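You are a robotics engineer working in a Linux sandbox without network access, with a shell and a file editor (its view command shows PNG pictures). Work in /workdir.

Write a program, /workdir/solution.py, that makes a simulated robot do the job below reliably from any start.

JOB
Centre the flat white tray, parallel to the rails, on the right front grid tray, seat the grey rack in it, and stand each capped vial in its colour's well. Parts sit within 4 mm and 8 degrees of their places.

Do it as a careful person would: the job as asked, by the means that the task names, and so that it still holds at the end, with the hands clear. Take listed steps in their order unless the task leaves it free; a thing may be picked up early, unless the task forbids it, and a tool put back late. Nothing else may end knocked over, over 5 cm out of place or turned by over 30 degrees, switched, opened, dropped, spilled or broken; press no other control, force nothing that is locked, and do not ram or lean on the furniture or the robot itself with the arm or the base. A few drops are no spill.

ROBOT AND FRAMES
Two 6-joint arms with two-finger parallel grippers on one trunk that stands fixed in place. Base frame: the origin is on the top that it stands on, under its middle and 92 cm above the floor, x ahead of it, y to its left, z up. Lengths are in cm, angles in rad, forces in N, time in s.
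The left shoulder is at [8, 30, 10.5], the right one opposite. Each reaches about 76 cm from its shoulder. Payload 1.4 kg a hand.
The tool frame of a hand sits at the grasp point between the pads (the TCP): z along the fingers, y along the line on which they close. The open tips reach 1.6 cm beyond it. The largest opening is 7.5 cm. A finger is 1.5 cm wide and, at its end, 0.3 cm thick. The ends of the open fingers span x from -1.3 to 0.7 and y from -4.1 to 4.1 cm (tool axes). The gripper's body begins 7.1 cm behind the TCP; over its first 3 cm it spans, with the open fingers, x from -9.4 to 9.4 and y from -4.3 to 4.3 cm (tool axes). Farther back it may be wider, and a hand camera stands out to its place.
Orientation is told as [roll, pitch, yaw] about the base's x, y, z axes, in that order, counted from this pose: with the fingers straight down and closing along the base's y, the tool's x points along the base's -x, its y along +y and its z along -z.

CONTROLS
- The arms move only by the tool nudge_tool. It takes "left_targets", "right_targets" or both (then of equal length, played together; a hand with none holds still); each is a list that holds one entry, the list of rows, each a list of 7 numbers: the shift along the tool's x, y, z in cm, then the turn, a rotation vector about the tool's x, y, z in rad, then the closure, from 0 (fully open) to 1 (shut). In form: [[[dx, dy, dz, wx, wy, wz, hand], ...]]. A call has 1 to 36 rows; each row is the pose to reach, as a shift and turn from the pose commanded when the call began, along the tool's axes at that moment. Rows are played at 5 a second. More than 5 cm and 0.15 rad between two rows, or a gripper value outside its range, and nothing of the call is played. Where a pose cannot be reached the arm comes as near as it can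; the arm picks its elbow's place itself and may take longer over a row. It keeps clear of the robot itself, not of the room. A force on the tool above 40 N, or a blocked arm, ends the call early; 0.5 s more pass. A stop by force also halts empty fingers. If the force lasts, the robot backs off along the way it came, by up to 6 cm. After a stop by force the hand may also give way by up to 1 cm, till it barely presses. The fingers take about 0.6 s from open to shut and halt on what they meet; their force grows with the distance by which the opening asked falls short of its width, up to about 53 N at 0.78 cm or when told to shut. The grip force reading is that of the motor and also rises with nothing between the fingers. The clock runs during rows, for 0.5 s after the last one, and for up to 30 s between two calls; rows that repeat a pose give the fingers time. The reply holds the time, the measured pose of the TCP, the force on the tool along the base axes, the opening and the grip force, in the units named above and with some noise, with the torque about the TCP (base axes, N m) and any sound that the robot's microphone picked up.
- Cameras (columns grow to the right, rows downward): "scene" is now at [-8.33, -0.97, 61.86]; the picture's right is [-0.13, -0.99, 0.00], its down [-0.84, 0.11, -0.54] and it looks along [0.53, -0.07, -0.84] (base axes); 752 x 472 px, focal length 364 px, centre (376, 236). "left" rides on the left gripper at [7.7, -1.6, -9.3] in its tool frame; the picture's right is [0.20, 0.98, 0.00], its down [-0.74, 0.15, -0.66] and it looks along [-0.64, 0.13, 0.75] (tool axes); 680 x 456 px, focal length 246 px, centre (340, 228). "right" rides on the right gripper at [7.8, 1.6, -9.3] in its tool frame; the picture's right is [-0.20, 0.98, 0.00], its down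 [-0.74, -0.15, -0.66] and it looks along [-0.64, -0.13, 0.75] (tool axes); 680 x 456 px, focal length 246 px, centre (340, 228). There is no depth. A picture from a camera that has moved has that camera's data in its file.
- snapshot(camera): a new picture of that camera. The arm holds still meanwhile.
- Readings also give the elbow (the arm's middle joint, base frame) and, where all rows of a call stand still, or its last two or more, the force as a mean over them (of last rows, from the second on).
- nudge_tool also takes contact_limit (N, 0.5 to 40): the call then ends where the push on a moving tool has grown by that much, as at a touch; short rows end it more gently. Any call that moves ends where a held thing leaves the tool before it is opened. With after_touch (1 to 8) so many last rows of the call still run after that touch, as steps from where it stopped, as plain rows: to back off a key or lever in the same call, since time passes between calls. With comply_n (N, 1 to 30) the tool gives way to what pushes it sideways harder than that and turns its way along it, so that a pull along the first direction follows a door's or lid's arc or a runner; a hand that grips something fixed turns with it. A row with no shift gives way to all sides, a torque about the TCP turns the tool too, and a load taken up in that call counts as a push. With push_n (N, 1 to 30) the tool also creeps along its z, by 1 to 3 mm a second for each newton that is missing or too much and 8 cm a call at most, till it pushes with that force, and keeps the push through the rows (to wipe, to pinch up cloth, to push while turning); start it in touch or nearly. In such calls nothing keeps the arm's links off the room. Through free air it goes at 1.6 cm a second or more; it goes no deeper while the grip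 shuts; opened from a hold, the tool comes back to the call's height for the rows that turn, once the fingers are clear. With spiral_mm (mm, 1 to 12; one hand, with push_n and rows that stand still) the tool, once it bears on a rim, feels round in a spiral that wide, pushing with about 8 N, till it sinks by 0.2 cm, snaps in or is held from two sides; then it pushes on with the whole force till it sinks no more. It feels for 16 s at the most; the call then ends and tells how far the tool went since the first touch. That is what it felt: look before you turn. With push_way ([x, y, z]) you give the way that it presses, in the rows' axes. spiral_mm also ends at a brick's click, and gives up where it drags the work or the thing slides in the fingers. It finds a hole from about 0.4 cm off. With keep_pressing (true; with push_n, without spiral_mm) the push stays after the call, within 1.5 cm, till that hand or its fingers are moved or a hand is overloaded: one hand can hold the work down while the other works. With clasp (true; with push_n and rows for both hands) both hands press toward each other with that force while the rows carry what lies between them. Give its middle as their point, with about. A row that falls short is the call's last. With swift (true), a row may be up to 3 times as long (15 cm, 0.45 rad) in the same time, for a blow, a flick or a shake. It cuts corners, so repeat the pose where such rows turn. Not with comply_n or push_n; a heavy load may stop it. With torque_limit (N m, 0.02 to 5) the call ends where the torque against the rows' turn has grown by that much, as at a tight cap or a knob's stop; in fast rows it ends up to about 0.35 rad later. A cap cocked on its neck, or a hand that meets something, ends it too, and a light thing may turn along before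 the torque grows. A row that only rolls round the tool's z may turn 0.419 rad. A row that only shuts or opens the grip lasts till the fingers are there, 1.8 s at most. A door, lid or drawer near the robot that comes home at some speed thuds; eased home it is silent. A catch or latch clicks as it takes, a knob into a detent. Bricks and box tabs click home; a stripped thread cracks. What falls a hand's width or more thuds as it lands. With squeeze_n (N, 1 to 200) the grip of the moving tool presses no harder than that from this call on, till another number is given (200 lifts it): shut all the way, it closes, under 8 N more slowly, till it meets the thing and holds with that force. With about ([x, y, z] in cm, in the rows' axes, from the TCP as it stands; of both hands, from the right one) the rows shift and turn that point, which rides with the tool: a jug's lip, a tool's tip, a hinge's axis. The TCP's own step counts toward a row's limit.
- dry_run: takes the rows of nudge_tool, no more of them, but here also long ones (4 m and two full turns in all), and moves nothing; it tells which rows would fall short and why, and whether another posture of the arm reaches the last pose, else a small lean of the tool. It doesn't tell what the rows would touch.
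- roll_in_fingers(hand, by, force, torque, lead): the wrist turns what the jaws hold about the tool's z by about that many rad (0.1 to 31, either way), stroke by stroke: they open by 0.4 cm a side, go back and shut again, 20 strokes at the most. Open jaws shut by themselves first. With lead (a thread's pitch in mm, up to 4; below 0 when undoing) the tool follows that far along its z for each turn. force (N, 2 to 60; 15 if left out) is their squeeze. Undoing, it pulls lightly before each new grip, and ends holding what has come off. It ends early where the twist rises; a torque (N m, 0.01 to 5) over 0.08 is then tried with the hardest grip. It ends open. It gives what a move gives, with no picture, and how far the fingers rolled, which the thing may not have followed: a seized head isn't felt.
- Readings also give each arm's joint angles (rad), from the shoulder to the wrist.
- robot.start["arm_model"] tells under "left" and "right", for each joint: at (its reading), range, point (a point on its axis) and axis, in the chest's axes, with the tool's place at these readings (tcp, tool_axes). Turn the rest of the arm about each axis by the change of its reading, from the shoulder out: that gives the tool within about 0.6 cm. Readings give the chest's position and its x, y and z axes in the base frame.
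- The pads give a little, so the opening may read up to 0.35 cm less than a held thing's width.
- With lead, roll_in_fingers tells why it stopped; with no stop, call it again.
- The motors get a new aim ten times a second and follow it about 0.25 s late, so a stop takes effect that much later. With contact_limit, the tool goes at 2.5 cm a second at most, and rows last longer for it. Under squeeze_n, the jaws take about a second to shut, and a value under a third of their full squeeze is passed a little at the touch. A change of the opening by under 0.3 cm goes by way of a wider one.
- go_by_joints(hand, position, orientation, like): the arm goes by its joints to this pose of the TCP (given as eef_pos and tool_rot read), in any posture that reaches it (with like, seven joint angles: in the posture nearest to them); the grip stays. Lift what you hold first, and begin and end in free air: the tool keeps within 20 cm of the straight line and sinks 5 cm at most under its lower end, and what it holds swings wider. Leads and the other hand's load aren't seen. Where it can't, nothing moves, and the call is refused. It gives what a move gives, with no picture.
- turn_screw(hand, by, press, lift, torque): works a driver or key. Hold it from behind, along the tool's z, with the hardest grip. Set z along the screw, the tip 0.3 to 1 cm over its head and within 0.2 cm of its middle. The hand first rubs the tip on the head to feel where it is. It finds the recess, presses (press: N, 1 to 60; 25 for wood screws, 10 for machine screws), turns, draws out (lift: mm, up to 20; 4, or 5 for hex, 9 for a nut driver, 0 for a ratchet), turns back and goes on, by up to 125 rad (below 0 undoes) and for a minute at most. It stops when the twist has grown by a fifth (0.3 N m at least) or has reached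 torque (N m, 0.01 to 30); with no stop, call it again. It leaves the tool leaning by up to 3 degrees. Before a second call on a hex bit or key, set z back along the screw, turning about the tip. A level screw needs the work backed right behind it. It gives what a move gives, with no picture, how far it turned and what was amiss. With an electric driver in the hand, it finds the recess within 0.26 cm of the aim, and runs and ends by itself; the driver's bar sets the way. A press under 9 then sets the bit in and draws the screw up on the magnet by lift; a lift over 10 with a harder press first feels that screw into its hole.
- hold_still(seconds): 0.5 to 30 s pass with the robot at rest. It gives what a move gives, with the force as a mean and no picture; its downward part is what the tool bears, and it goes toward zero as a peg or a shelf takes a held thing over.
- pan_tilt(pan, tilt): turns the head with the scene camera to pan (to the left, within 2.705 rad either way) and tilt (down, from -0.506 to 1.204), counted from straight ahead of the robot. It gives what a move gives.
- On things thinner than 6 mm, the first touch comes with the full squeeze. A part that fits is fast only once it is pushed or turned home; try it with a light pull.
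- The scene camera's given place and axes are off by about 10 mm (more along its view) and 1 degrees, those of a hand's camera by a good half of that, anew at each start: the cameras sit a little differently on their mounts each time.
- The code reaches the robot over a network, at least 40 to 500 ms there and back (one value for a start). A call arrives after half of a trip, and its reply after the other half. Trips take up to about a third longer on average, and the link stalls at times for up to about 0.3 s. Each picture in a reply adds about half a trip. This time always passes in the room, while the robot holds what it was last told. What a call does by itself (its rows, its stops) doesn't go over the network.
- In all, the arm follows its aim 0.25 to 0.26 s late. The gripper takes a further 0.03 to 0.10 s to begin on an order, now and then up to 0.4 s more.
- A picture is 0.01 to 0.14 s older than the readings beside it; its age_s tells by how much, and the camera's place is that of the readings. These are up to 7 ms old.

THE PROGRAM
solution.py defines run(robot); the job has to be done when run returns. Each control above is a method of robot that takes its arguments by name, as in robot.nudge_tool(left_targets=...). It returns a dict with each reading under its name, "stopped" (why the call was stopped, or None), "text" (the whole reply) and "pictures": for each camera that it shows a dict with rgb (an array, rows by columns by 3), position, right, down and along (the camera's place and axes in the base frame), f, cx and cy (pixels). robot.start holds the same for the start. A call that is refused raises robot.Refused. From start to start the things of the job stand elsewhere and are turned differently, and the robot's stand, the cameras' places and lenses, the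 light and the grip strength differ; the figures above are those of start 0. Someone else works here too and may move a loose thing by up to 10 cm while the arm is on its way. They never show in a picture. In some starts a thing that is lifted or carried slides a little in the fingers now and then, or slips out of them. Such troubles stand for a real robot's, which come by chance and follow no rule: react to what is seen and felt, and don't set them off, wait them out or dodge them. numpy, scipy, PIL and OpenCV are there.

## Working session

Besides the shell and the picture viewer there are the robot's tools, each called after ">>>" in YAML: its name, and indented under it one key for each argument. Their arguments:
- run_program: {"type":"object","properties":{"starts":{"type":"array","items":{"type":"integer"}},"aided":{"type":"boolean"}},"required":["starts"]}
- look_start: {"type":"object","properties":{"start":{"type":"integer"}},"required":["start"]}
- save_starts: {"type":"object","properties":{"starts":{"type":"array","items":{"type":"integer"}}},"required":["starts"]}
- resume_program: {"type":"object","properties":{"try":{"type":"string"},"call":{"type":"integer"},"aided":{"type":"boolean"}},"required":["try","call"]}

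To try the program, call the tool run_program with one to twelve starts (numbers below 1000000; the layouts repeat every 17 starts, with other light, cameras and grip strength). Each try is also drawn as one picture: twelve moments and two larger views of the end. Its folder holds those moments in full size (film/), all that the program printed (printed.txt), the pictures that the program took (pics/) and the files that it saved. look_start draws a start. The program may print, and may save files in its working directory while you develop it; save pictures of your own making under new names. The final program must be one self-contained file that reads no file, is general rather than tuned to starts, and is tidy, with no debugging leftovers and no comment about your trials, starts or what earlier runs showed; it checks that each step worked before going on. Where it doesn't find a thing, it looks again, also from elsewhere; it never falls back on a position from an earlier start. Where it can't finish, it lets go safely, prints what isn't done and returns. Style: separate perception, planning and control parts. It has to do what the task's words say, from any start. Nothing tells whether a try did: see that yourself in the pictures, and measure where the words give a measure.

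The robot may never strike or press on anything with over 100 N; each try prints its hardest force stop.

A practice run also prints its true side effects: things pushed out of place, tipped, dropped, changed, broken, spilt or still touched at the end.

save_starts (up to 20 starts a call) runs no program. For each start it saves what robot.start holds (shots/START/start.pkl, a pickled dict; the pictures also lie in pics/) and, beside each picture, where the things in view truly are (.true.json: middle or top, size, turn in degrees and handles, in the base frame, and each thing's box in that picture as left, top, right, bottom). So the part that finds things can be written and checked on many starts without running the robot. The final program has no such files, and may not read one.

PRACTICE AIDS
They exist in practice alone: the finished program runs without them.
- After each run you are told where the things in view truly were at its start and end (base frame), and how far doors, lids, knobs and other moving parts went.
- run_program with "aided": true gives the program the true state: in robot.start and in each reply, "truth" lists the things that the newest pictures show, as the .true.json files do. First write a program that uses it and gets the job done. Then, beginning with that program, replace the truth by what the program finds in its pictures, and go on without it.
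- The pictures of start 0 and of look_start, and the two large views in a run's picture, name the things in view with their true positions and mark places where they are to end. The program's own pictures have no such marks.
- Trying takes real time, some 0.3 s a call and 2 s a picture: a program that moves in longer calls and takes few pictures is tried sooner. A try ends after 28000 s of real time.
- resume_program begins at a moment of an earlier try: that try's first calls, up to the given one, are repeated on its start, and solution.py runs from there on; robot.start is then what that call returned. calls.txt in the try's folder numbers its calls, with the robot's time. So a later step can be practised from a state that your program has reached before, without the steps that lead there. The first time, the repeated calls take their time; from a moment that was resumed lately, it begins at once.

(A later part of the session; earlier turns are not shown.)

```bash
cd /workdir/dev && cat parts/c_geom.py parts/i_plan.py
```

```text
class Trouble(Exception):
    """A step did not go as planned."""


class OutOfReach(Trouble):
    """The robot, which keeps clear of itself, does not make a move."""


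def turn(vector):
    return cv2.Rodrigues(np.array(vector, float))[0]


def turn_vector(matrix):
    return Rotation.from_matrix(matrix[:3, :3]).as_rotvec()


def true_axes(rows):
    """The rotation nearest to three rounded axes."""
    return Rotation.from_matrix(np.transpose(rows)).as_matrix()


def pose(position=(0, 0, 0), axes=np.eye(3)):
    matrix = np.eye(4)
    matrix[:3, :3], matrix[:3, 3] = axes, position
    return matrix


def flat_pose(x, y, z, yaw):
    return pose((x, y, z), turn(yaw * UP))


def inverse(frame):
    return pose(-frame[:3, :3].T @ frame[:3, 3], frame[:3, :3].T)


def apply(frame, points):
    return np.asarray(points, float) @ frame[:3, :3].T + frame[:3, 3]


def moved(frame, change):
    """The frame shifted by change[:3] and turned about its own origin by change[3:], along the outer axes."""
    return pose(frame[:3, 3] + change[:3], turn(change[3:]) @ frame[:3, :3])


def offset(change):
    return pose(change[:3], turn(change[3:]))


def change_between(start, end):
    return np.r_[end[:3, 3] - start[:3, 3], turn_vector(end[:3, :3] @ start[:3, :3].T)]


def gap(start, end, lever=8.0):
    """How far two poses lie apart; their turn counts as seen at the end of a lever."""
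    change = change_between(start, end)
    return max(length(change[:3]), lever * length(change[3:]))


def raised(frame, height):
    return pose(frame[:3, 3] + height * UP, frame[:3, :3])


def at_height(frame, height):
    return raised(frame, height - frame[2, 3])


def yaw_of(frame):
    return np.arctan2(-frame[0, 1], frame[1, 1])


def lean_of(frame):
    return np.arccos(np.clip(frame[2, 2], -1, 1))


def wrapped(angle, period=2 * np.pi):
    return (angle + period / 2) % period - period / 2


def length(vectors):
    return np.linalg.norm(vectors, axis=-1)


def unit(vectors):
    return vectors / (length(vectors)[..., None] + 1e-12)


def compass(count):
    angles = (np.arange(count) + 0.5) * 2 * np.pi / count
    return np.c_[np.cos(angles), np.sin(angles), np.zeros(count)]


def solve(residuals, start, spread, rounds=3, robust=2.0):
    """Robust least squares of residuals given in units of their noise, with a prior of zero +- spread on the
    unknowns. Returns the unknowns and the information that the residuals alone give on them."""
    x = np.array(start, float)
    prior = np.diag(1 / np.square(spread))
    for _ in range(rounds):
        r = residuals(x)
        slopes = np.stack([(residuals(x + step) - r) / 1e-5 for step in 1e-5 * np.eye(len(x))], 1)
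        weighted = slopes.T / (1 + (r / robust) ** 2)
        information = weighted @ slopes
        x -= np.linalg.solve(information + prior, weighted @ r + prior @ x)
    return x, information


def box(half, top):
    return np.array(list(itertools.product((-half[0], half[0]), (-half[1], half[1]), (0, top))), float)


def cylinder(radius, low, high):
    return np.concatenate([radius * compass(10) + height * UP for height in (low, high)])


def cloud(hulls, count=6):
    """Points along the lines between the corners of convex bodies."""
    return np.concatenate([np.linspace(a, b, count) for hull in hulls for a, b in itertools.combinations(hull, 2)])


def clearance(points, solids):
    """The least distance of the points from the solids."""
    least = np.inf
    for solid in solids:
        local = apply(inverse(solid.pose), points)
        beside = length(np.maximum(abs(local[:, :2]) - solid.half, 0)) - solid.radius
        above = np.maximum(local[:, 2] - solid.top, -local[:, 2])
        least = min(least, np.hypot(np.maximum(beside, 0), np.maximum(above, 0)).min())
    return least


def gripper_hulls(opening):
    """Corners of the convex pieces of the fingers and the gripper's body, in the tool frame."""
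    sections = [(1.6, -0.7, 0.72, 0.23), (-1.3, -2.7, 0.87, 0.64), (-5.4, -5.6, 1.07, 2.15), (-7.1, -9.4, 1.15, 2.2)]
    rings = [[(x, opening / 2 + y, z) for x in (far, near) for y in (0, thickness)]
             for z, far, near, thickness in sections]
    fingers = [np.array(a + b) * (1, side, 1) for a, b in zip(rings, rings[1:]) for side in (-1, 1)]
    return fingers + [np.array(list(itertools.product((-9.4, 1.1), (-5.5, 5.5), (-6.7, -11))))]


# --- Clearance and paths ------------------------------------------------------------------------------

@functools.lru_cache(maxsize=None)
def hand_cloud(opening):
    camera = list(itertools.product((5.0, 10.8), (-3.8, 3.8), (-7.4, -13)))
    wrist = list(itertools.product((-8.4, -0.4), (-4, 4), (-11, -22)))
    return cloud(gripper_hulls(opening) + [camera, wrist])


BENCH = Solid(pose(-10 * UP), (200, 200), 10, 0)
UNSEEN_VIALS = Solid(pose((BENCH_X[1] - 100, 0, 0)), (100, 200), VIAL_TOP, 0)


def fixtures(robot, shoulders, grids):
    """What stands fast: the bench and what bounds its free stretch, the grid trays, the robot's trunk and arm bases."""
    return ([BENCH, Solid(pose((np.mean(BENCH_X), BENCH_Y[0] - 22, 0)), (18, 20), PANEL_TOP, 0),
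             Solid(pose((0, BENCH_Y[1] + 50, 0)), (100, 50), 100, 0),
             *(Solid(robot, (0, 0), drum.high, drum.radius) for drum in TRUNK)]
            + [Solid(robot @ pose((x, y, 0)), *shape) for x, y, _ in shoulders for shape in ARM_BASE]
            + [Solid(grid, GRID_HALF, GRID_TOP, 0) for grid in grids])


def free_spots(thing, middle, solids):
    """Poses on the bench with room for a thing, the roomy ones near the given y first. A vial that has fallen over
    may also be laid there, with its cap toward the robot."""
    points = cloud([thing.corners()]) * (1, 1, 0) + UP
    spots = [pose((x, middle + y, 0)) for x in BENCH_X[1] - np.array([5, 9, 13]) for y in range(-24, 25, 4)]
    rooms = [clearance(apply(spot, points), [solid for solid in solids if solid.pose[2, 3] > -1]) for spot in spots]
    merits = [min(room, 6) - 0.15 * abs(spot[1, 3] - middle) for spot, room in zip(spots, rooms)]
    spots = [spots[i] for i in np.argsort(merits)[::-1] if rooms[i] > 2.2][:8]
    laid = [spot @ lying(VIAL_RADIUS * UP, yaw) @ pose(VIAL_TOP / 2 * UP) for spot in spots[:4] for yaw in (3.1, 3.7, 2.5)]
    return spots + laid * int(lean_of(thing.pose) > 1)


def eased(count):
    """Shares of a way, from its start to its end, that begin and end gently."""
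    shares = np.linspace(0, 1, int(count) + 3)
    return shares ** 2 * (3 - 2 * shares)


def line(model, joints, end, step=2.0):
    """Joint angles that lead the tool straight to a pose."""
    start, path = model.tool(joints), [joints]
    for share in eased(gap(start, end, 25) / step)[1:]:
        path.append(model.nearest_joints(moved(start, share * change_between(start, end)), path[-1]))
    return path


def sweep(model, start, end):
    """Joint angles that swing the arm to another posture while the tool's height and lean change evenly."""
    first, last, path = model.tool(start), model.tool(end), []
    for share in eased(max(gap(first, last, 30) / 2.4, abs(end - start).max() / 0.08)):
        joints, level = start + share * (end - start), first[2] + share * (last[2] - first[2])
        tool = model.tool(joints)
        tool = moved(tool, np.r_[0, 0, 0, np.cross(tool[:3, :3] @ unit(level[:3]), UP)])
        path.append(model.nearest_joints(at_height(tool, level[3]), joints))
    return path


def detour(early, model, start, end):
    """A sweep in which the joints marked as early move before the others."""
    between = np.where(early, end, start)
    return sweep(model, start, between) + sweep(model, between, end)


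def carriage(model, start, end):
    """A sweep in which the tool goes in straight lines, and between the bench and the rails by way of the grid
    trays, so that a load has something under it."""
    path = sweep(model, start, end)
    tools = np.array([model.tool(joints) for joints in path])
    corners = tools[[0, -1], :2, 3]
    if (corners[0, 0] < BENCH_X[1]) != (corners[1, 0] < BENCH_X[1]):
        crossing = np.interp(BENCH_X[1], *corners[np.argsort(corners[:, 0])].T)
        corners = np.insert(corners, 1, (BENCH_X[1], max(crossing, -GRID_HALF[1] / 2)), 0)
    marks = np.r_[0, np.cumsum(length(np.diff(corners, axis=0)))]
    tools[:, :2, 3] = np.transpose([np.interp(marks[-1] * eased(len(path) - 3), marks, axis) for axis in corners.T])
    return [model.nearest_joints(tool, joints) for tool, joints in zip(tools, path)]


SWEEPS = [sweep, functools.partial(detour, np.arange(6) == 0), functools.partial(detour, np.arange(6) > 0)]


def route(model, start, end, way, height, points, solids):
    """A path up, across in this way and down to another posture: at this height, or just as much higher as these
    points of the tool need to pass."""
    options = []
    while height < 22:
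        up, down = (line(model, joints, raised(model.tool(joints), max(0, height - model.tool(joints)[2, 3])))
                    for joints in (start, end))
        across = way(model, up[-1], down[-1])
        room = min(clearance(apply(model.tool(joints), points), [*solids, UNSEEN_VIALS]) for joints in across)
        options.append((room - 0.01 * height, up + across + down[::-1]))
        if room > 1.8:
            break
        height += max(0.7, 1.9 - room)
    return max(options, key=lambda option: option[0])[1]


# --- Postures for looking -----------------------------------------------------------------------------

def tool_axes(yaw, tilt):
    """Fingers down, turned by yaw, and leaning toward the camera's side by tilt."""
    return turn(np.radians(yaw) * UP) @ FINGERS_DOWN @ turn((0, np.radians(tilt), 0))


def parking_posture(outward):
    """Joint angles with the hand raised, and swung by this share of the whole way out to the arm's own side."""
    return np.array([-1.3 * outward, 0.2, 1.35, 1.45, np.pi / 2, 0])


def widest_parking(model, solids):
    postures = [parking_posture(outward) for outward in np.linspace(1, 0, 11)]
    return next((joints for joints in postures
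                 if clearance(apply(model.tool(joints), hand_cloud(FULL_OPENING)), solids) > 4), postures[-1])


def overview_postures(model, point, solids):
    """Joint angles at which the hand camera looks down on a point, those square to the rails and steep first."""
    options = sorted(itertools.product((0, -20, 20, -45, 45, -80, 80), (-10, -25, -40), (2.5, -1)),
                     key=lambda option: abs(option[0]) - 0.5 * option[1])
    tools = [pose(point, tool_axes(yaw, tilt)) @ pose((-ahead, 0, -12)) for yaw, tilt, ahead in options]
    postures = [model.joints_for(tool) for tool in tools if clearance(apply(tool, hand_cloud(FULL_OPENING)), solids) > 1.5]
    return [joints for joints in postures if joints is not None]


def calibration_postures(model, grids, solids, count):
    """Joint angles, as unlike each other as may be, at which the hand camera sees a front grid tray."""
    options = []
    for grid, yaw, tilt, distance in itertools.product(grids[:2], range(-100, 101, 20), (5, -25), (-2, 8, 16, 24)):
        tool = grid @ flat_pose(0, 0, 13, np.radians(yaw)) @ pose((-distance, 0, 0), tool_axes(0, tilt))
        if tool[0, 3] < 2 and clearance(apply(tool, hand_cloud(FULL_OPENING)), solids) > 3:
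            options.append(model.joints_for(tool))
    options = np.array([joints for joints in options if joints is not None and model.margins(joints).min() > 0.06])
    if len(options) < count:
        return list(options)
    chosen = [options[length(options - options.mean(0)).argmin()]]
    while len(chosen) < count:
        chosen.append(options[length((options[:, None] - chosen) * (2, 1, 1, 1, 1, 0.7)).min(1).argmax()])
    return sorted(chosen, key=lambda joints: yaw_of(model.tool(joints)))


# --- Grips --------------------------------------------------------------------------------------------

def grip_at(x, y, tips, yaw, tilt):
    """The tool's pose in a thing's frame, with the pads over (x, y) and the fingertips' lowest corner at tips."""
    height = tips + 0.8 * np.cos(np.radians(tilt)) + 0.72 * abs(np.sin(np.radians(tilt)))
    return pose((x, y, height), tool_axes(yaw, tilt)) @ pose(-0.8 * UP)


def grips_across(places, tips):
    """Grips across a long thing, with their costs."""
    return [(0.03 * abs(tilt) + 0.4 * abs(y), grip_at(x, y, tips, yaw, tilt)) for x in places
            for y in (0, -2.5, 2.5, -5, 5, -8, 8, -11, 11) for yaw in (90, -90) for tilt in range(-40, 21, 10)]


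def grips_around(tips):
    """Grips on a vial, with their costs. Those at about 50 degrees can take it lying and stand it up; those
    beyond can only turn it as it lies."""
    return [(0.0006 * (tilt + 5) ** 2 + 0.1 * max(0, abs(tilt + 15) - 15),
             grip_at(0, 0, tips + 0.25 * (abs(tilt) > 45), 0, tilt))
            for tilt in (0, -10, -20, -30, -40, 35, -48, 52, -90, 90, -115)]


# How a kind of thing is handled: its grips, the turns that leave it unchanged, the openings at which the fingers hold
# it, the openings for taking and leaving it, the squeeze, how far the hand must rise to be clear of it, and
# how deep it sinks into its place. The tray is too wide for the fingers, so they pinch one of its long walls.
Handling = namedtuple("Handling", "grips spins widths taking leaving squeeze rise depth")
HANDLING = {
    Tray: Handling(grips_across((-3.675, 3.675), 0.45), [np.eye(4)], (0.6, 2.3), 4.2, 4.2, 200, 2.1, 0.0),
    Rack: Handling(grips_across((0,), 1.0), [np.eye(4)], (4.15, 4.95), 6.1, 6.0, 200, 2.3, TRAY_LEDGE - TRAY_FLOOR),
    Vial: Handling(grips_around(WELL_DEPTH + 0.45), [flat_pose(0, 0, 0, yaw) for yaw in np.radians(range(0, 360, 15))],
                   (1.6, 2.75), 4.4, 3.4, 30, 3.8, WELL_DEPTH)}

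# A move. The open fingers may come down off the grip's middle by aside, opened that much wider on either side.
Plan = namedtuple("Plan", "cost arm grip aside start goal")


def stance_cost(model, tool, opening, rise, solids):
    """How awkward it is to work with the tool at this pose; infinite where it cannot be done. The very tips of the
    fingers need no room."""
    points = hand_cloud(opening)
    room = clearance(apply(tool, points[points[:, 2] < 1.1]), solids)
    low = model.joints_for(tool) if room > 0.3 else None
    high = model.joints_for(raised(tool, rise), low) if low is not None else None
    if high is None:
        return np.inf
    strain = np.maximum(0, (0.2, 0.2, 0.45, 0.2, 0.2, 0.2) - model.margins(high))
    return 3 * max(0, 1.5 - room) ** 2 + 10 * strain @ strain


def leaving_spins(model, handling, goal, grip, solids):
    """The spins, with their costs, by which a thing in this grip can be left at a goal, best first."""
    spins = [(stance_cost(model, goal @ spin @ grip, handling.leaving, handling.rise, solids), spin)
             for spin in handling.spins]
    return sorted((entry for entry in spins if entry[0] < np.inf), key=lambda entry: entry[0])


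def taking_stance(handling, plan):
    """The pose of the open hand in the thing's frame, and its opening."""
    return plan.grip @ pose((0, plan.aside, 0)), handling.taking + 2 * abs(plan.aside)


def seating_pose(goal, grip, depth):
    """The tool's pose with a thing sunk this deep into its place; higher where the fingertips would meet the rim."""
    tips = apply(grip, hand_cloud(0))[:, 2].min()
    return raised(goal @ grip, max(0, depth + 0.3 - tips))


def plan_moves(arms, thing, start, start_solids, goal, goal_solids):
    """The moves by which a thing can be taken from one pose to another, best first. Grips like those that have
    failed count as worse."""
    plans, handling = [], HANDLING[type(thing)]
    sidestep = min(1.5, (FULL_OPENING - handling.taking) / 2)
    for arm, (grip_cost, grip) in itertools.product(arms, handling.grips):
        taking = [stance_cost(arm.model, start @ spin @ grip, handling.taking, handling.rise, start_solids)
                  for spin in handling.spins]
        if min(taking) < np.inf:
            plans += [Plan(grip_cost + cost + last_cost + 0.5 * abs(side), arm, first @ grip, side * sidestep,
                           start, goal @ last @ inverse(first))
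                      for last_cost, last in leaving_spins(arm.model, handling, goal, grip, goal_solids)[:1]
                      for first, cost in zip(handling.spins, taking) if cost < np.inf for side in (0, 1, -1)]
    plans.sort(key=lambda plan: plan.cost + sum(0.4 for grip in thing.failed_grips if gap(grip, plan.grip) < 3))
    for plan in plans:
        stance, opening = taking_stance(handling, plan)
        if stance_cost(plan.arm.model, start @ stance, opening, handling.rise, start_solids) < np.inf:
            yield plan
```

```bash
cd /workdir/dev && cat parts/h_model.py parts/k_arm.py
```

```text
# ======================================================================================================
# Planning
# ======================================================================================================

class ArmModel:
    """An arm's kinematics: as its motors read it in the robot's frame, and as it truly lies in the station.

    The two differ by the errors: the base's pose, the joints' offsets, their sag under weight, the tool's pose.
    """

    ERROR_SPREAD = np.r_[2.2, 2.2, 0.7, 0.02, 0.02, 0.03, 0.03, 0.03, 0.04, 0.06, 0.06, 0.06,
                         loose(3e-4, 7e-4), loose(0.12, 0.007)]
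    ERROR_LEFT = loose(0.07, 0.003)
    KEPT_FROM_STOPS = np.array([0.035, 0.035, 0, 0.035, 0.435, 0.085])
    ELBOW_RANGE = (0.55, 2.7)

    def __init__(self, given, chest):
        self.used = length(np.array(given["axis"])) > 0.5
        self.home, ends, points, axes = (np.array(given[key])[self.used] for key in ("at", "range", "point", "axis"))
        self.points, self.axes = points + chest, unit(axes)
        self.home_tool = pose(np.add(given["tcp"], chest), true_axes(given["tool_axes"]))
        self.stops = ends[:, 0] + 0.01, ends[:, 1] - 0.01
        self.lowest, self.highest = ends[:, 0] + self.KEPT_FROM_STOPS, ends[:, 1] - self.KEPT_FROM_STOPS
        self.lowest[2], self.highest[2] = self.ELBOW_RANGE
        self.robot = np.eye(4)
        self.errors = np.zeros(len(self.ERROR_SPREAD))

    def margins(self, joints):
        return np.minimum(joints - self.lowest, self.highest - joints)

    def chain(self, joints):
        """The tool's pose as read, and a point on each joint's axis and that axis, all in the robot's frame."""
        frame, points, axes = np.eye(4), [], []
        for point, axis, angle in zip(self.points, self.axes, joints - self.home):
            points.append(apply(frame, point))
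            axes.append(frame[:3, :3] @ axis)
            rotation = turn(angle * axis)
            frame = frame @ pose(point - rotation @ point, rotation)
        return frame @ self.home_tool, np.array(points), np.array(axes)

    def read(self, joints):
        return self.chain(joints)[0]

    def bends(self, joints, errors):
        """By how much each joint truly stands beyond its reading."""
        tool, points, axes = self.chain(joints)
        levers = (np.cross(UP, apply(tool, GRIPPER_CENTRE) - points) * axes).sum(1)
        return errors[6:12] + errors[12:18] * levers

    def tool(self, joints, errors=None):
        """The tool's true pose."""
        errors = self.errors if errors is None else errors
        return self.robot @ offset(errors[:6]) @ self.read(joints + self.bends(joints, errors)) @ offset(errors[18:])

    def joints_reading(self, read, joints, lowest=-np.inf, highest=np.inf):
        """The joint angles near the given ones that come closest to this pose as read."""
        weights = loose(1.0, 6.0)
        for _ in range(14):
            tool, points, axes = self.chain(joints)
            slopes = np.c_[np.cross(axes, tool[:3, 3] - points), axes] * weights
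            wanted = change_between(tool, read) * weights
            for _ in range(2):
                step = np.linalg.solve(slopes @ slopes.T + 0.01 * np.eye(6), slopes @ wanted)
                slopes[(joints <= lowest) & (step < 0) | (joints >= highest) & (step > 0)] = 0
            joints = np.clip(joints + step / max(1, abs(step).max() / 0.5), lowest, highest)
            if abs(step).max() < 2e-4:
                break
        return joints

    def nearest_joints(self, tool, near=None):
        """The joint angles within the limits that truly bring the tool closest to this pose."""
        read = inverse(self.robot @ offset(self.errors[:6])) @ tool @ inverse(offset(self.errors[18:]))
        if near is None:
            x, y, _ = apply(read, WRIST_POINT) - self.points[0]
            near = self.home + self.axes[:, 2] * (np.arctan2(y, x), 0, 0, 0, 0, wrapped(yaw_of(read) - np.arctan2(y, x)))
        for _ in range(2):
            bends = self.bends(near, self.errors)
            near = self.joints_reading(read, near + bends, self.lowest + bends, self.highest + bends) - bends
        return near

    def joints_for(self, tool, near=None):
        """The joint angles that truly bring the tool to this pose, or None where it is out of reach."""
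        joints = self.nearest_joints(tool, near)
        return joints if gap(self.tool(joints), tool) < 0.05 else None

    def learn(self, sightings):
        """Fit the errors to (joints, true tool pose, its covariance). Returns each one's miss in units of noise."""
        scales = [np.linalg.inv(np.linalg.cholesky(doubt + np.diag(self.ERROR_LEFT ** 2))) for _, _, doubt in sightings]

        def residuals(errors):
            return np.array([scale @ change_between(self.tool(joints, errors), tool)
                             for (joints, tool, _), scale in zip(sightings, scales)])

        trust = np.full((len(sightings), 1), 0.1)
        for scale in (30, 15, 8, 4, 3, 3):
            self.errors, _ = solve(lambda x: (trust * residuals(x)).ravel(), self.errors, self.ERROR_SPREAD, 2, 4.0)
            trust = 1 / np.hypot(1, length(residuals(self.errors))[:, None] / scale)
        return length(residuals(self.errors))


# ======================================================================================================
# Control
# ======================================================================================================

class Arm:
    """Moves one arm truly to where it is wanted, though its joints are soft and have friction."""

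    FRICTION = np.array([0.006, 0.019, 0.013, 0.015, 0.011, 0.013])
    SETTLING, SETTLING_WAYS = 1.4, np.array([1, 1, 1, -1, 1, 1])
    ROWS_A_CALL = 36

    def __init__(self, robot, hand):
        self.robot, self.hand = robot, hand
        self.model = ArmModel(robot.start["arm_model"][hand], robot.start["chest position"])
        self.note(robot.start)
        self.forget_aim()
        self.opening = FULL_OPENING
        self.verdicts = {}
        self.viewfinder = View(robot.start["pictures"][hand])
        self.mount = inverse(self.model.read(self.joints)) @ self.viewfinder.camera
        self.load, self.grip, self.origin = None, None, None

    @property
    def tool(self):
        return self.model.tool(self.joints)

    def note(self, reply):
        """Take in a reply's readings. The tool's pose is read more finely than the joints are."""
        axes = Rotation.from_euler("xyz", reply[f"{self.hand}_tool_rot"]).as_matrix() @ FINGERS_DOWN
        rough = np.array(reply[f"{self.hand}_joint angles"])[self.model.used]
        self.joints = self.model.joints_reading(pose(reply[f"{self.hand}_eef_pos"], axes), rough)
        self.width = reply[f"{self.hand}_width"]

    def look(self):
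        return self.set_in_station(View(self.robot.snapshot(camera=self.hand)["pictures"][self.hand]), self.joints)

    def set_in_station(self, view, joints):
        """Give a view of this hand its true camera pose, and mark what the gripper covers."""
        tool = self.model.tool(joints)
        view.camera = tool @ self.mount
        view.set_gripper([apply(tool, hull) for hull in gripper_hulls(self.width)])
        return view

    def would_show(self, joints, points):
        return self.set_in_station(self.viewfinder, joints).shows(points)

    def calibrated_by(self, looks, station):
        """Learn the camera's mount and the arm's errors from (view, joints). Tells whether enough of them agree."""
        mount = find_mount([view for view, _ in looks], self.mount)
        if mount is None:
            return False
        self.mount = mount
        for spread in (loose(3, 0.08), loose(0.4, 0.015)):
            seen = [(joints, station.sighting(self.set_in_station(view, joints), mount, spread)) for view, joints in looks]
            sightings = [(joints, *sighting) for joints, sighting in seen if sighting]
            if len(sightings) < 3:
                return False
            left = self.model.learn(sightings)
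        return (left < 5).sum() > 4

    def stride(self, before, after):
        """How far the tool moves between two postures, weighing its turn as a row's limits do."""
        return gap(self.model.read(before), self.model.read(after), 33)

    def rows(self, aims):
        """The rows that lead from the present aim through these joint angles; their turn may pass half a circle."""
        start, rows, before = inverse(self.model.read(self.aim)), [], np.zeros(3)
        for aim in aims:
            change = change_between(np.eye(4), start @ self.model.read(aim))
            before = min(change[3:], change[3:] - 2 * np.pi * unit(change[3:]), key=lambda way: length(way - before))
            rows.append(np.r_[change[:3], before, 1 - self.opening / FULL_OPENING].tolist())
        return rows

    def play(self, aims, **options):
        """Aim the motors at these joint angles, one after the other."""
        aims, steps = list(np.clip(aims, *self.model.stops)), []
        for before, after in zip([self.aim] + aims, aims):
            steps += list(np.linspace(before, after, 2 + int(self.stride(before, after) / 4.6))[1:])
        while steps:
            rows = list(itertools.takewhile(lambda row: length(row[3:6]) < 2.9, self.rows(steps[:self.ROWS_A_CALL])))
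            reply = self.robot.nudge_tool(**{f"{self.hand}_targets": [rows]}, **options)
            self.aim, steps = steps[len(rows) - 1], steps[len(rows):]
            self.note(reply)
            self.check_arrival(reply)

    def check_arrival(self, reply):
        cut_short = any("out of reach" in key for key in reply)
        if cut_short or reply["stopped"] or self.stride(self.aim, self.joints) > 5:
            self.forget_aim()
            reason = "out of reach" if cut_short else reply["stopped"] or "held back"
            raise (OutOfReach if cut_short else Trouble)(f"the {self.hand} arm did not get there: {reason}")

    def allows(self, aims):
        """Whether the robot, which keeps clear of itself, would follow these aims."""
        picked = np.unique(np.linspace(0, len(aims) - 1, self.ROWS_A_CALL).round().astype(int))
        rows = self.rows(np.clip(aims, *self.model.stops)[picked])
        return not any("fall short" in remark for remark in self.robot.dry_run(**{f"{self.hand}_targets": [rows]}))

    def aims_along(self, path, lead, settling):
        """Aims that lead the joints along a path: beyond it by this share of what friction holds each of them back,
        and at last at the middle of that play, so that the arm stands still. Settling, the joints back off by so
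        many times that much and all come in from the same sides, which repeats well."""
        at, ways, aims, end = self.joints, np.zeros(6), [], path[-1] + self.bias
        for joints in path:
            turning = abs(joints - at) > 0.002
            ways, at = np.where(turning, np.sign(joints - at), ways), np.where(turning, joints, at)
            aims.append(joints + self.bias + lead * ways * self.FRICTION)
        if settling:
            aims[-1:] = [end - self.SETTLING_WAYS * (settling * self.FRICTION + 0.006)] * 2
            aims += [end + self.SETTLING_WAYS * (self.FRICTION - left) for left in (0.0056, 0.0028, 0.0008, 0)]
        return aims + [aims[-1], end]

    def follow(self, path, settling=0.0):
        """Lead the joints along a path, with less play around it where the robot's own body leaves no room."""
        for lead, backing in dict.fromkeys([(1, settling), (1, 0), (0, 0)]):
            aims = self.aims_along(path, lead, backing)
            if self.allows(aims):
                self.play(aims)
                if backing:
                    self.allow_for_miss(path[-1])
                return
        raise OutOfReach(f"the {self.hand} arm would meet the robot's own body")

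    def allow_for_miss(self, joints, most=0.05):
        self.bias = np.clip(self.bias + np.clip(0.85 * (joints - self.joints), -most, most), -0.05, 0.05)

    def reach(self, tool, tolerance):
        """Go straight to a pose in free air, and settle there until within tolerance sideways."""
        path = line(self.model, self.joints, tool)
        for effort in (1, 1, 1.1, 1.25, 1.4, 1.6, 1.8):
            self.follow(path, self.SETTLING * min(effort, 1.4))
            path = path[-1:]
            if length(change_between(self.tool, tool) * (1, 1, 0.3, 3, 3, 3)) < tolerance * effort:
                return
        if gap(self.tool, tool) > 0.7:
            self.forget_aim()
            raise Trouble(f"the {self.hand} hand fell short of its aim")

    def lower(self, tool, step=0.4):
        """Go gently down to a pose, checking the course shortly before it, and aiming a little deeper where the
        tool lags. Tells whether it got there."""
        if self.tool[2, 3] > tool[2, 3] + 1.8:
            path = line(self.model, self.joints, raised(tool, 1.2), step)
            self.follow(path)
            self.allow_for_miss(path[-1], 0.015)
        path, deeper = line(self.model, self.joints, tool, step), 0.0
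        for _ in range(3):
            self.follow(path)
            lag = self.tool[2, 3] - tool[2, 3]
            if lag < 0.25:
                break
            deeper += min(0.8 * lag, 0.4)
            path = [self.model.nearest_joints(raised(tool, -deeper), path[-1])]
        return lag < 0.4

    def feel_down(self):
        """Go down until something is touched, to the bench at the most."""
        path = line(self.model, self.joints, at_height(self.tool, 2.0), 0.5)
        with contextlib.suppress(Trouble):
            self.play([joints + self.bias for joints in path], contact_limit=10)

    def lift(self, height):
        """Rise straight up, or aslant where the robot's own body is in the way. Returns the pose aimed at."""
        start = self.tool
        for aside in (0 * UP, *compass(4)):
            lifted = pose(aside + height * UP) @ start
            with contextlib.suppress(OutOfReach):
                self.follow(line(self.model, self.joints, lifted, 0.8))
                return lifted
        raise Trouble(f"the {self.hand} hand cannot rise")

    def may_take(self, joints):
        """Whether the robot would let the arm down into this posture with some play."""
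        key = tuple(joints.round(2))
        if key not in self.verdicts:
            shifts = [0.45 * aside + height * UP for height in (8, 5, 3, 1.3, -0.4) for aside in compass(4)]
            trials = [self.model.nearest_joints(pose(shift) @ self.model.tool(joints), joints) for shift in shifts]
            self.verdicts[key] = self.allows([*np.linspace(self.aim, trials[0], 9)[1:-1], *trials])
        return self.verdicts[key]

    def set_opening(self, opening, **options):
        self.opening = opening
        self.play([self.aim] * 3, **options)

    def grasp(self, thing, point):
        """Shut the fingers, which centres this point of the thing between them."""
        self.set_opening(0, squeeze_n=HANDLING[type(thing)].squeeze)
        held = inverse(self.tool) @ thing.pose
        held[1, 3] -= apply(held, point)[1]
        self.load, self.grip, self.origin = thing, inverse(held), thing.pose

    def holds(self):
        least, most = HANDLING[type(self.load)].widths if self.load else (0, 0)
        return least < self.width < most

    def release(self):
        """Stop pressing, open the fingers and rise clear of the load."""
        thing, handling = self.load, HANDLING[type(self.load)]
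        self.bias = np.zeros(6)
        self.play([self.joints] * 2)
        thing.pose, self.load = self.tool @ inverse(self.grip), None
        self.set_opening(handling.leaving)
        self.lift(handling.rise + 0.5)

    def forget_aim(self):
        """After a move was cut short, the motors' aim is only known to be near the joints."""
        self.aim, self.aim_is_known, self.bias = self.joints, False, np.zeros(6)

    def renew_aim(self):
        """In free air an unknown aim can be set anew; where the robot refuses that, it is left for later."""
        if self.aim_is_known:
            return
        aim, read = self.joints, self.model.read(self.joints)
        with contextlib.suppress(self.robot.Refused):
            reply = self.robot.go_by_joints(
                hand=self.hand, position=read[:3, 3].tolist(),
                orientation=Rotation.from_matrix(read[:3, :3] @ FINGERS_DOWN).as_euler("xyz").tolist(),
                like=np.insert(aim, np.flatnonzero(~self.model.used), 0).tolist())
            self.aim, self.aim_is_known, self.bias = aim, True, np.zeros(6)
            self.note(reply)
            self.check_arrival(reply)
```

```bash
cd /workdir/dev && cat parts/g_world.py
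```

```text
# --- What is known of the station ---------------------------------------------------------------------

class Thing:
    """A part of the job: its shape, where it belongs on its support, and where it was last seen."""

    radius = 0.0
    first_tolerance, last_tolerance = 0.2, TOLERANCE
    least_agreeing, least_shown, sure_share = 40, 0.7, 1.0
    close_spread = resting(0.2, 0.02)
    held_spread = np.array([0.3, 0.05, 0.3, 0.04, 0.1, 0.02])
    slides = list(itertools.product((0, 0.7), (0, -0.15, 0.15)))

    def __init__(self, name, support, place):
        self.name, self.support, self.place = name, support, pose(place)
        self.pose, self.lost, self.placed, self.has_fallen = self.goal(), True, False, False
        self.goal_height = self.pose[2, 3]
        self.tolerance = self.first_tolerance
        self.tries, self.seatings, self.failed_grips = 0, 0, []

    def supports(self):
        return [self.support] + self.support.supports() if self.support else []

    def is_due(self):
        return all(support.placed for support in self.supports())

    def goal(self):
        return self.support.pose @ self.place if self.support else self.place

    def solid(self):
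        return Solid(self.pose, self.half, self.top, self.radius)

    def corners(self):
        return box(self.half, self.top)

    def alike(self, other):
        """Of the poses that look the same as the thing's own, the one nearest to another."""
        return self.pose

    def shift_from(self, other):
        return gap(self.alike(other), other, 5)

    def sits(self):
        change = change_between(self.goal(), self.alike(self.goal()))
        return (length(change[:2]) < self.tolerance and abs(change[2]) < 0.35 and length(change[3:5]) < 0.05
                and abs(change[5]) < 0.13 * self.tolerance)

    def shows_in(self, view):
        return view.shows(apply(self.pose, self.corners())).mean() > self.least_shown

    def note_seating(self):
        """Early seatings are asked for more than the job's tolerance, to allow for errors of sight."""
        self.tolerance = min(self.first_tolerance + 0.03 * self.seatings, self.last_tolerance)
        self.seatings, self.has_fallen = self.seatings + 1, False

    def note_fall(self, last_held):
        self.pose, self.has_fallen = at_height(last_held, GRID_TOP / 2), True
        self.doubt_supports()

    def doubt_supports(self):
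        for support in self.supports():
            support.placed = False

    def is_hindered_by(self, other):
        """Whether another thing lies on this one or takes up its place."""
        room = [self.solid(), self.solid()._replace(pose=self.goal())]
        return other not in self.supports() and clearance(apply(other.pose, cloud([other.corners()])), room) < 0.3

    def trusts(self, fit):
        return fit.share >= 0.4 and fit.agreeing >= self.least_agreeing

    def upsets(self, view, guesses, half):
        """Beliefs for the thing lying askew, as after a fall, where it was guessed to be level."""
        top = pose(self.top * UP)
        for guess, roll in itertools.product(guesses, (0, -0.3, 0.3)):
            yield Belief(guess @ top @ pose(-self.top * UP @ turn((0, -roll, 0)), turn((0, roll, 0))),
                         loose(1, 0.1), top, FAR_REACHES)

    def grip_at_width(self, grip, width):
        """The grip as the fingers' opening tells it."""
        return grip


class Tray(Thing):
    """From close by, little shows where the tray lies along its own length."""

    half, top = TRAY_HALF, TRAY_TOP
    close_spread = Thing.close_spread * (1, 0.01, 1, 1, 1, 1)
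    held_spread = np.array([0.003, 0.02, 0.003, 0.02, 0.02, 0.01])
    slides = Thing.slides[:3]

    def fit(self, view, belief, bodies):
        return fit_tray(view, belief, bodies)

    def guesses(self, view, centre, half):
        rough = tray_guesses(view, centre, half, np.radians(np.arange(-45, 46, 3)))
        return [guess @ pose((0, along, 0)) for guess in rough for along in (0, -1.2, 1.2)]

    def grip_at_width(self, grip, width):
        """Once it has slid past its ledge, the tray hangs by its narrower rim."""
        outward = np.sign(grip[0, 3]) * (TRAY_HALF[0] - width / 2) - grip[0, 3]
        return pose((outward, 0, abs(outward))) @ grip if abs(outward) > 0.3 else grip


class Rack(Thing):
    """Once the rack is down in the tray's pocket, that keeps it in its place."""

    half, top = RACK_HALF, RACK_TOP
    first_tolerance, last_tolerance = 0.32, 0.46

    def fit(self, view, belief, bodies):
        return fit_rack(view, belief, bodies)

    def guesses(self, view, centre, half):
        return rack_guesses(view, centre, half)


class Vial(Thing):
    """Once a vial is down in its well, that centres it more finely than the cameras can tell."""

    half, top, radius = (0, 0), VIAL_TOP, VIAL_RADIUS
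    first_tolerance, last_tolerance = 0.6, 0.8
    least_agreeing, least_shown, sure_share = 25, 0.99, 0.58
    held_spread = np.array([0.2, 0.01, 0.2, 0.003, 0.1, 0.003])
    slides = list(itertools.product((0, 0.9, 1.8), (0, -0.3, 0.3)))

    def __init__(self, colour, rack):
        super().__init__(f"{colour} vial", rack, WELLS[colour] - WELL_DEPTH * UP)
        self.colour = colour

    def corners(self):
        return cylinder(VIAL_RADIUS, 0, VIAL_TOP)

    def alike(self, other):
        return self.pose @ flat_pose(0, 0, 0, yaw_of(inverse(self.pose) @ other))

    def fit(self, view, belief, bodies):
        return fit_vial(view, self.colour, belief, bodies)

    def trusts(self, fit):
        """A vial stays on the bench or the grid trays, and only in a well can it sink into its supports."""
        x, y, _ = fit.pose[:3, 3]
        on_grids = abs(x) < GRID_HALF[0] and -(TRAY_HALF if abs(x) < TRAY_HALF[0] else GRID_HALF)[1] < y < 3 * GRID_HALF[1]
        sunk = clearance(apply(fit.pose, [0.6 * UP]), [below.solid() for below in self.supports() if below.placed]) == 0
        to_wells = apply(self.support.pose, list(WELLS.values())) - fit.pose[:3, 3]
        return super().trusts(fit) and (over_bench(x, y) or on_grids) and (not sunk or length(to_wells[:, :2]).min() < 0.8)

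    def caps(self, view, centre, half):
        return [cap for cap in cap_places(view, self.colour, centre[2], self.support.pose) if length(cap - centre) < half]

    def guesses(self, view, centre, half):
        standing = [pose(cap - CAP_MIDDLE * UP) for cap in self.caps(view, centre + CAP_MIDDLE * UP, half)]
        return [self.goal(), *standing] if self.seatings else standing

    def upsets(self, view, guesses, half):
        """Beliefs for the vial leaning or lying on the bench or on what is higher. That shows only from nearby."""
        for level, standing in itertools.product((0, GRID_TOP, self.goal_height + 1), (True, False)):
            centre = at_height(guesses[0], level + (CAP_MIDDLE if standing else VIAL_RADIUS))[:3, 3]
            spread = np.array([0.5, 0.5, 0.8 if level else 0.1, *((0.1, 0.1, 0.01) if standing else (0.01, 0.01, 0.2))])
            for cap in self.caps(view, centre, half):
                if length(cap - view.eye) < 32 and (cap[0] > BENCH_X[1] or not level):
                    turned = [lying(cap, yaw) for yaw in np.radians(range(0, 360, 20))]
                    for guess in [pose(cap - CAP_MIDDLE * UP)] if standing else turned:
                        yield Belief(guess, spread, inverse(guess) @ pose(cap))


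class Station:
    """The grid trays and the job's things."""

    def __init__(self):
        self.grids = []
        self.tray = Tray("white tray", None, GRID_TOP * UP)
        self.rack = Rack("grey rack", self.tray, TRAY_FLOOR * UP)
        self.vials = [Vial(colour, self.rack) for colour in HUES]
        self.things = [self.tray, self.rack] + self.vials

    def known(self, *left_out):
        return [thing for thing in self.things if not thing.lost and thing not in left_out]

    def unplaced(self):
        return [thing for thing in self.things if not (thing.placed and thing.is_due())]

    def next_thing(self, most_tries):
        """The thing to see to next: a lost one, else one that is due or is in that one's way. Or None."""
        due = [thing for thing in self.unplaced() if (thing.lost or thing.is_due()) and thing.tries < most_tries]
        thing = min(due, key=lambda thing: thing.tries - 2.5 * thing.lost, default=None)
        if thing is None or thing.lost or thing.sits():
            return thing
        others = [other for other in self.known(thing) if other in self.unplaced() and other.tries < most_tries]
        return next(filter(thing.is_hindered_by, reversed(others)), thing)

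    def bodies(self, *left_out):
        """The corners of the things that may hide others."""
        return [apply(thing.pose, thing.corners()) for thing in self.known(*left_out)]

    def found_in(self, view):
        """Find the grid trays in a view given in the robot's frame. Returns that frame's pose in the station as
        this camera has it, or None."""
        grids = find_grids(view)
        if not grids:
            return None
        rough = inverse(grids[0])
        view.camera = rough @ view.camera
        fit, self.grids = fit_grids(view, [rough @ grid for grid in grids], np.eye(4), loose(2, 0.03), 0.6)
        return fit and inverse(fit.pose) @ rough

    def fit(self, view):
        return fit_grids(view, self.grids, np.eye(4), loose(0.3, 0.01), 0.03, self.bodies())[0]

    def pose_in(self, view):
        """The station's own pose as this view has it; as it is believed, where the grid trays do not show."""
        fit = self.fit(view)
        return fit.pose if fit else np.eye(4)

    def ties(self, view):
        """Correct a view's camera pose by the grid trays in it. Tells whether they show."""
        fit = self.fit(view)
        if fit:
            view.move_by(inverse(fit.pose))
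        return fit is not None

    def best_pose(self, view, thing, usual, unusual=(), likely=True):
        """The pose that fits best from the usual beliefs, unless an unusual one does clearly better, or far better
        where those are not likely; or None."""
        best, best_merit = None, 0
        for beliefs, weight in ((usual, 1), (unusual, 0.72 if likely else 0.45)):
            for fit in filter(thing.trusts, (thing.fit(view, belief, self.bodies(thing)) for belief in beliefs)):
                merit = weight * fit.agreeing ** 0.5 * fit.share ** 1.5
                if merit > best_merit:
                    best, best_merit = fit, merit
            if best and best.share > 0.85:
                break
        return best and best.pose

    def track(self, view, thing, spread):
        """Refine a thing's pose, known within spread. Tells whether the view shows it there."""
        return self.note(thing, self.best_pose(view, thing, [Belief(thing.pose, spread)]))

    def follow_held(self, view, thing, tool, grip):
        """Set a held thing's pose: as the grip has it, unless the view clearly shows that it has slid."""
        thing.pose, pads = tool @ inverse(grip), grip @ pose(UP)
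        slid = [pads @ offset((0, 0, -down, 0, pivot, 0)) for down, pivot in thing.slides]
        self.note(thing, self.best_pose(
            view, thing, [Belief(thing.pose, 0.15 * thing.held_spread, pads, NEAR_REACHES)],
            [Belief(thing.pose @ pads @ inverse(at), thing.held_spread, at, FAR_REACHES) for at in slid]))

    def find(self, view, thing, expected, half):
        """The pose of a thing that the view shows resting within half of an expected pose, or None."""
        unmoved = thing.fit(view, Belief(expected, resting(1, 0.05)), self.bodies(thing))
        if thing.trusts(unmoved) and unmoved.share > thing.sure_share:
            return unmoved.pose
        guesses = [expected] + [
            guess for height in (0, thing.goal_height)
            for guess in thing.guesses(view, at_height(expected, height)[:3, 3], half)
            if any((abs(guess - grid)[:2, 3] < GRID_HALF).all() for grid in self.grids) == (height > 0)]
        return self.best_pose(view, thing, [Belief(guess, resting(1, 0.05)) for guess in guesses],
                              thing.upsets(view, guesses, half), thing.has_fallen or thing.tries > 3)

    @staticmethod
    def note(thing, found):
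        if found is not None:
            thing.pose, thing.lost = found, False
        return found is not None

    def locate(self, view, thing, half):
        """Find a thing within half of its last pose, and note the new one. Tells whether the view shows it."""
        return self.note(thing, self.find(view, thing, thing.pose, half))

    def notices_moves(self, view, thing):
        """Tell whether another vial has been moved into the neighbourhood of a thing, and note where it stands."""
        for vial in (vial for vial in self.known(thing) if vial in self.vials and not vial.placed):
            found = self.find(view, vial, vial.pose, 12)
            if found is not None and gap(found, vial.pose, 0) > 2 and gap(found, thing.pose, 0) < 15:
                return self.note(vial, found)
        return False

    def survey(self, view):
        """Look over the whole station for the things whose place is not known."""
        for thing, centre, half in ((self.tray, (0, -20, 0), 25), (self.rack, (-25, 0, 0), 45)):
            if thing.lost:
                self.note(thing, self.find(view, thing, pose(centre), half))
        if not self.rack.lost:
            caps = find_caps(view, self.bodies(*self.vials))
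            for vial in self.vials:
                if vial.lost and not (view.eye[2] < 40 and self.locate(view, vial, 80)):
                    self.note(vial, caps.get(vial.colour))

    def goal_in(self, view, thing):
        """A thing's place as this view has it."""
        if thing.support is not self.rack:
            return self.pose_in(view) @ thing.goal()
        if not (self.track(view, self.rack, loose(0.3, 0.01)) or self.locate(view, self.rack, 3)):
            self.rack.lost, self.rack.placed = True, False
            raise Trouble("the rack was not seen in its place")
        return thing.goal()

    def judge(self, view, thing):
        """Note whether a thing sits in its place."""
        thing.lost = not self.locate(view, thing, 12)
        thing.placed = not thing.lost and thing.sits()
        if thing.placed:
            thing.tolerance = thing.last_tolerance

    def judge_in_rack(self, view, vial):
        self.goal_in(view, vial)
        self.judge(view, vial)

    def sighting(self, view, mount, spread):
        """The true pose of the tool that carries this view's camera, and its covariance; or None."""
        fit, self.grids = fit_grids(view, self.grids, match_holes(view, self.grids, spread), loose(1, 0.03), 0.05)
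        if fit is None:
            return None
        tool = inverse(fit.pose) @ view.camera @ inverse(mount)
        to_tool = np.eye(6)
        to_tool[:3, 3:] = np.cross(tool[:3, 3], np.eye(3))
        return tool, to_tool @ np.linalg.inv(fit.information + 1e-3 * np.eye(6)) @ to_tool.T
```

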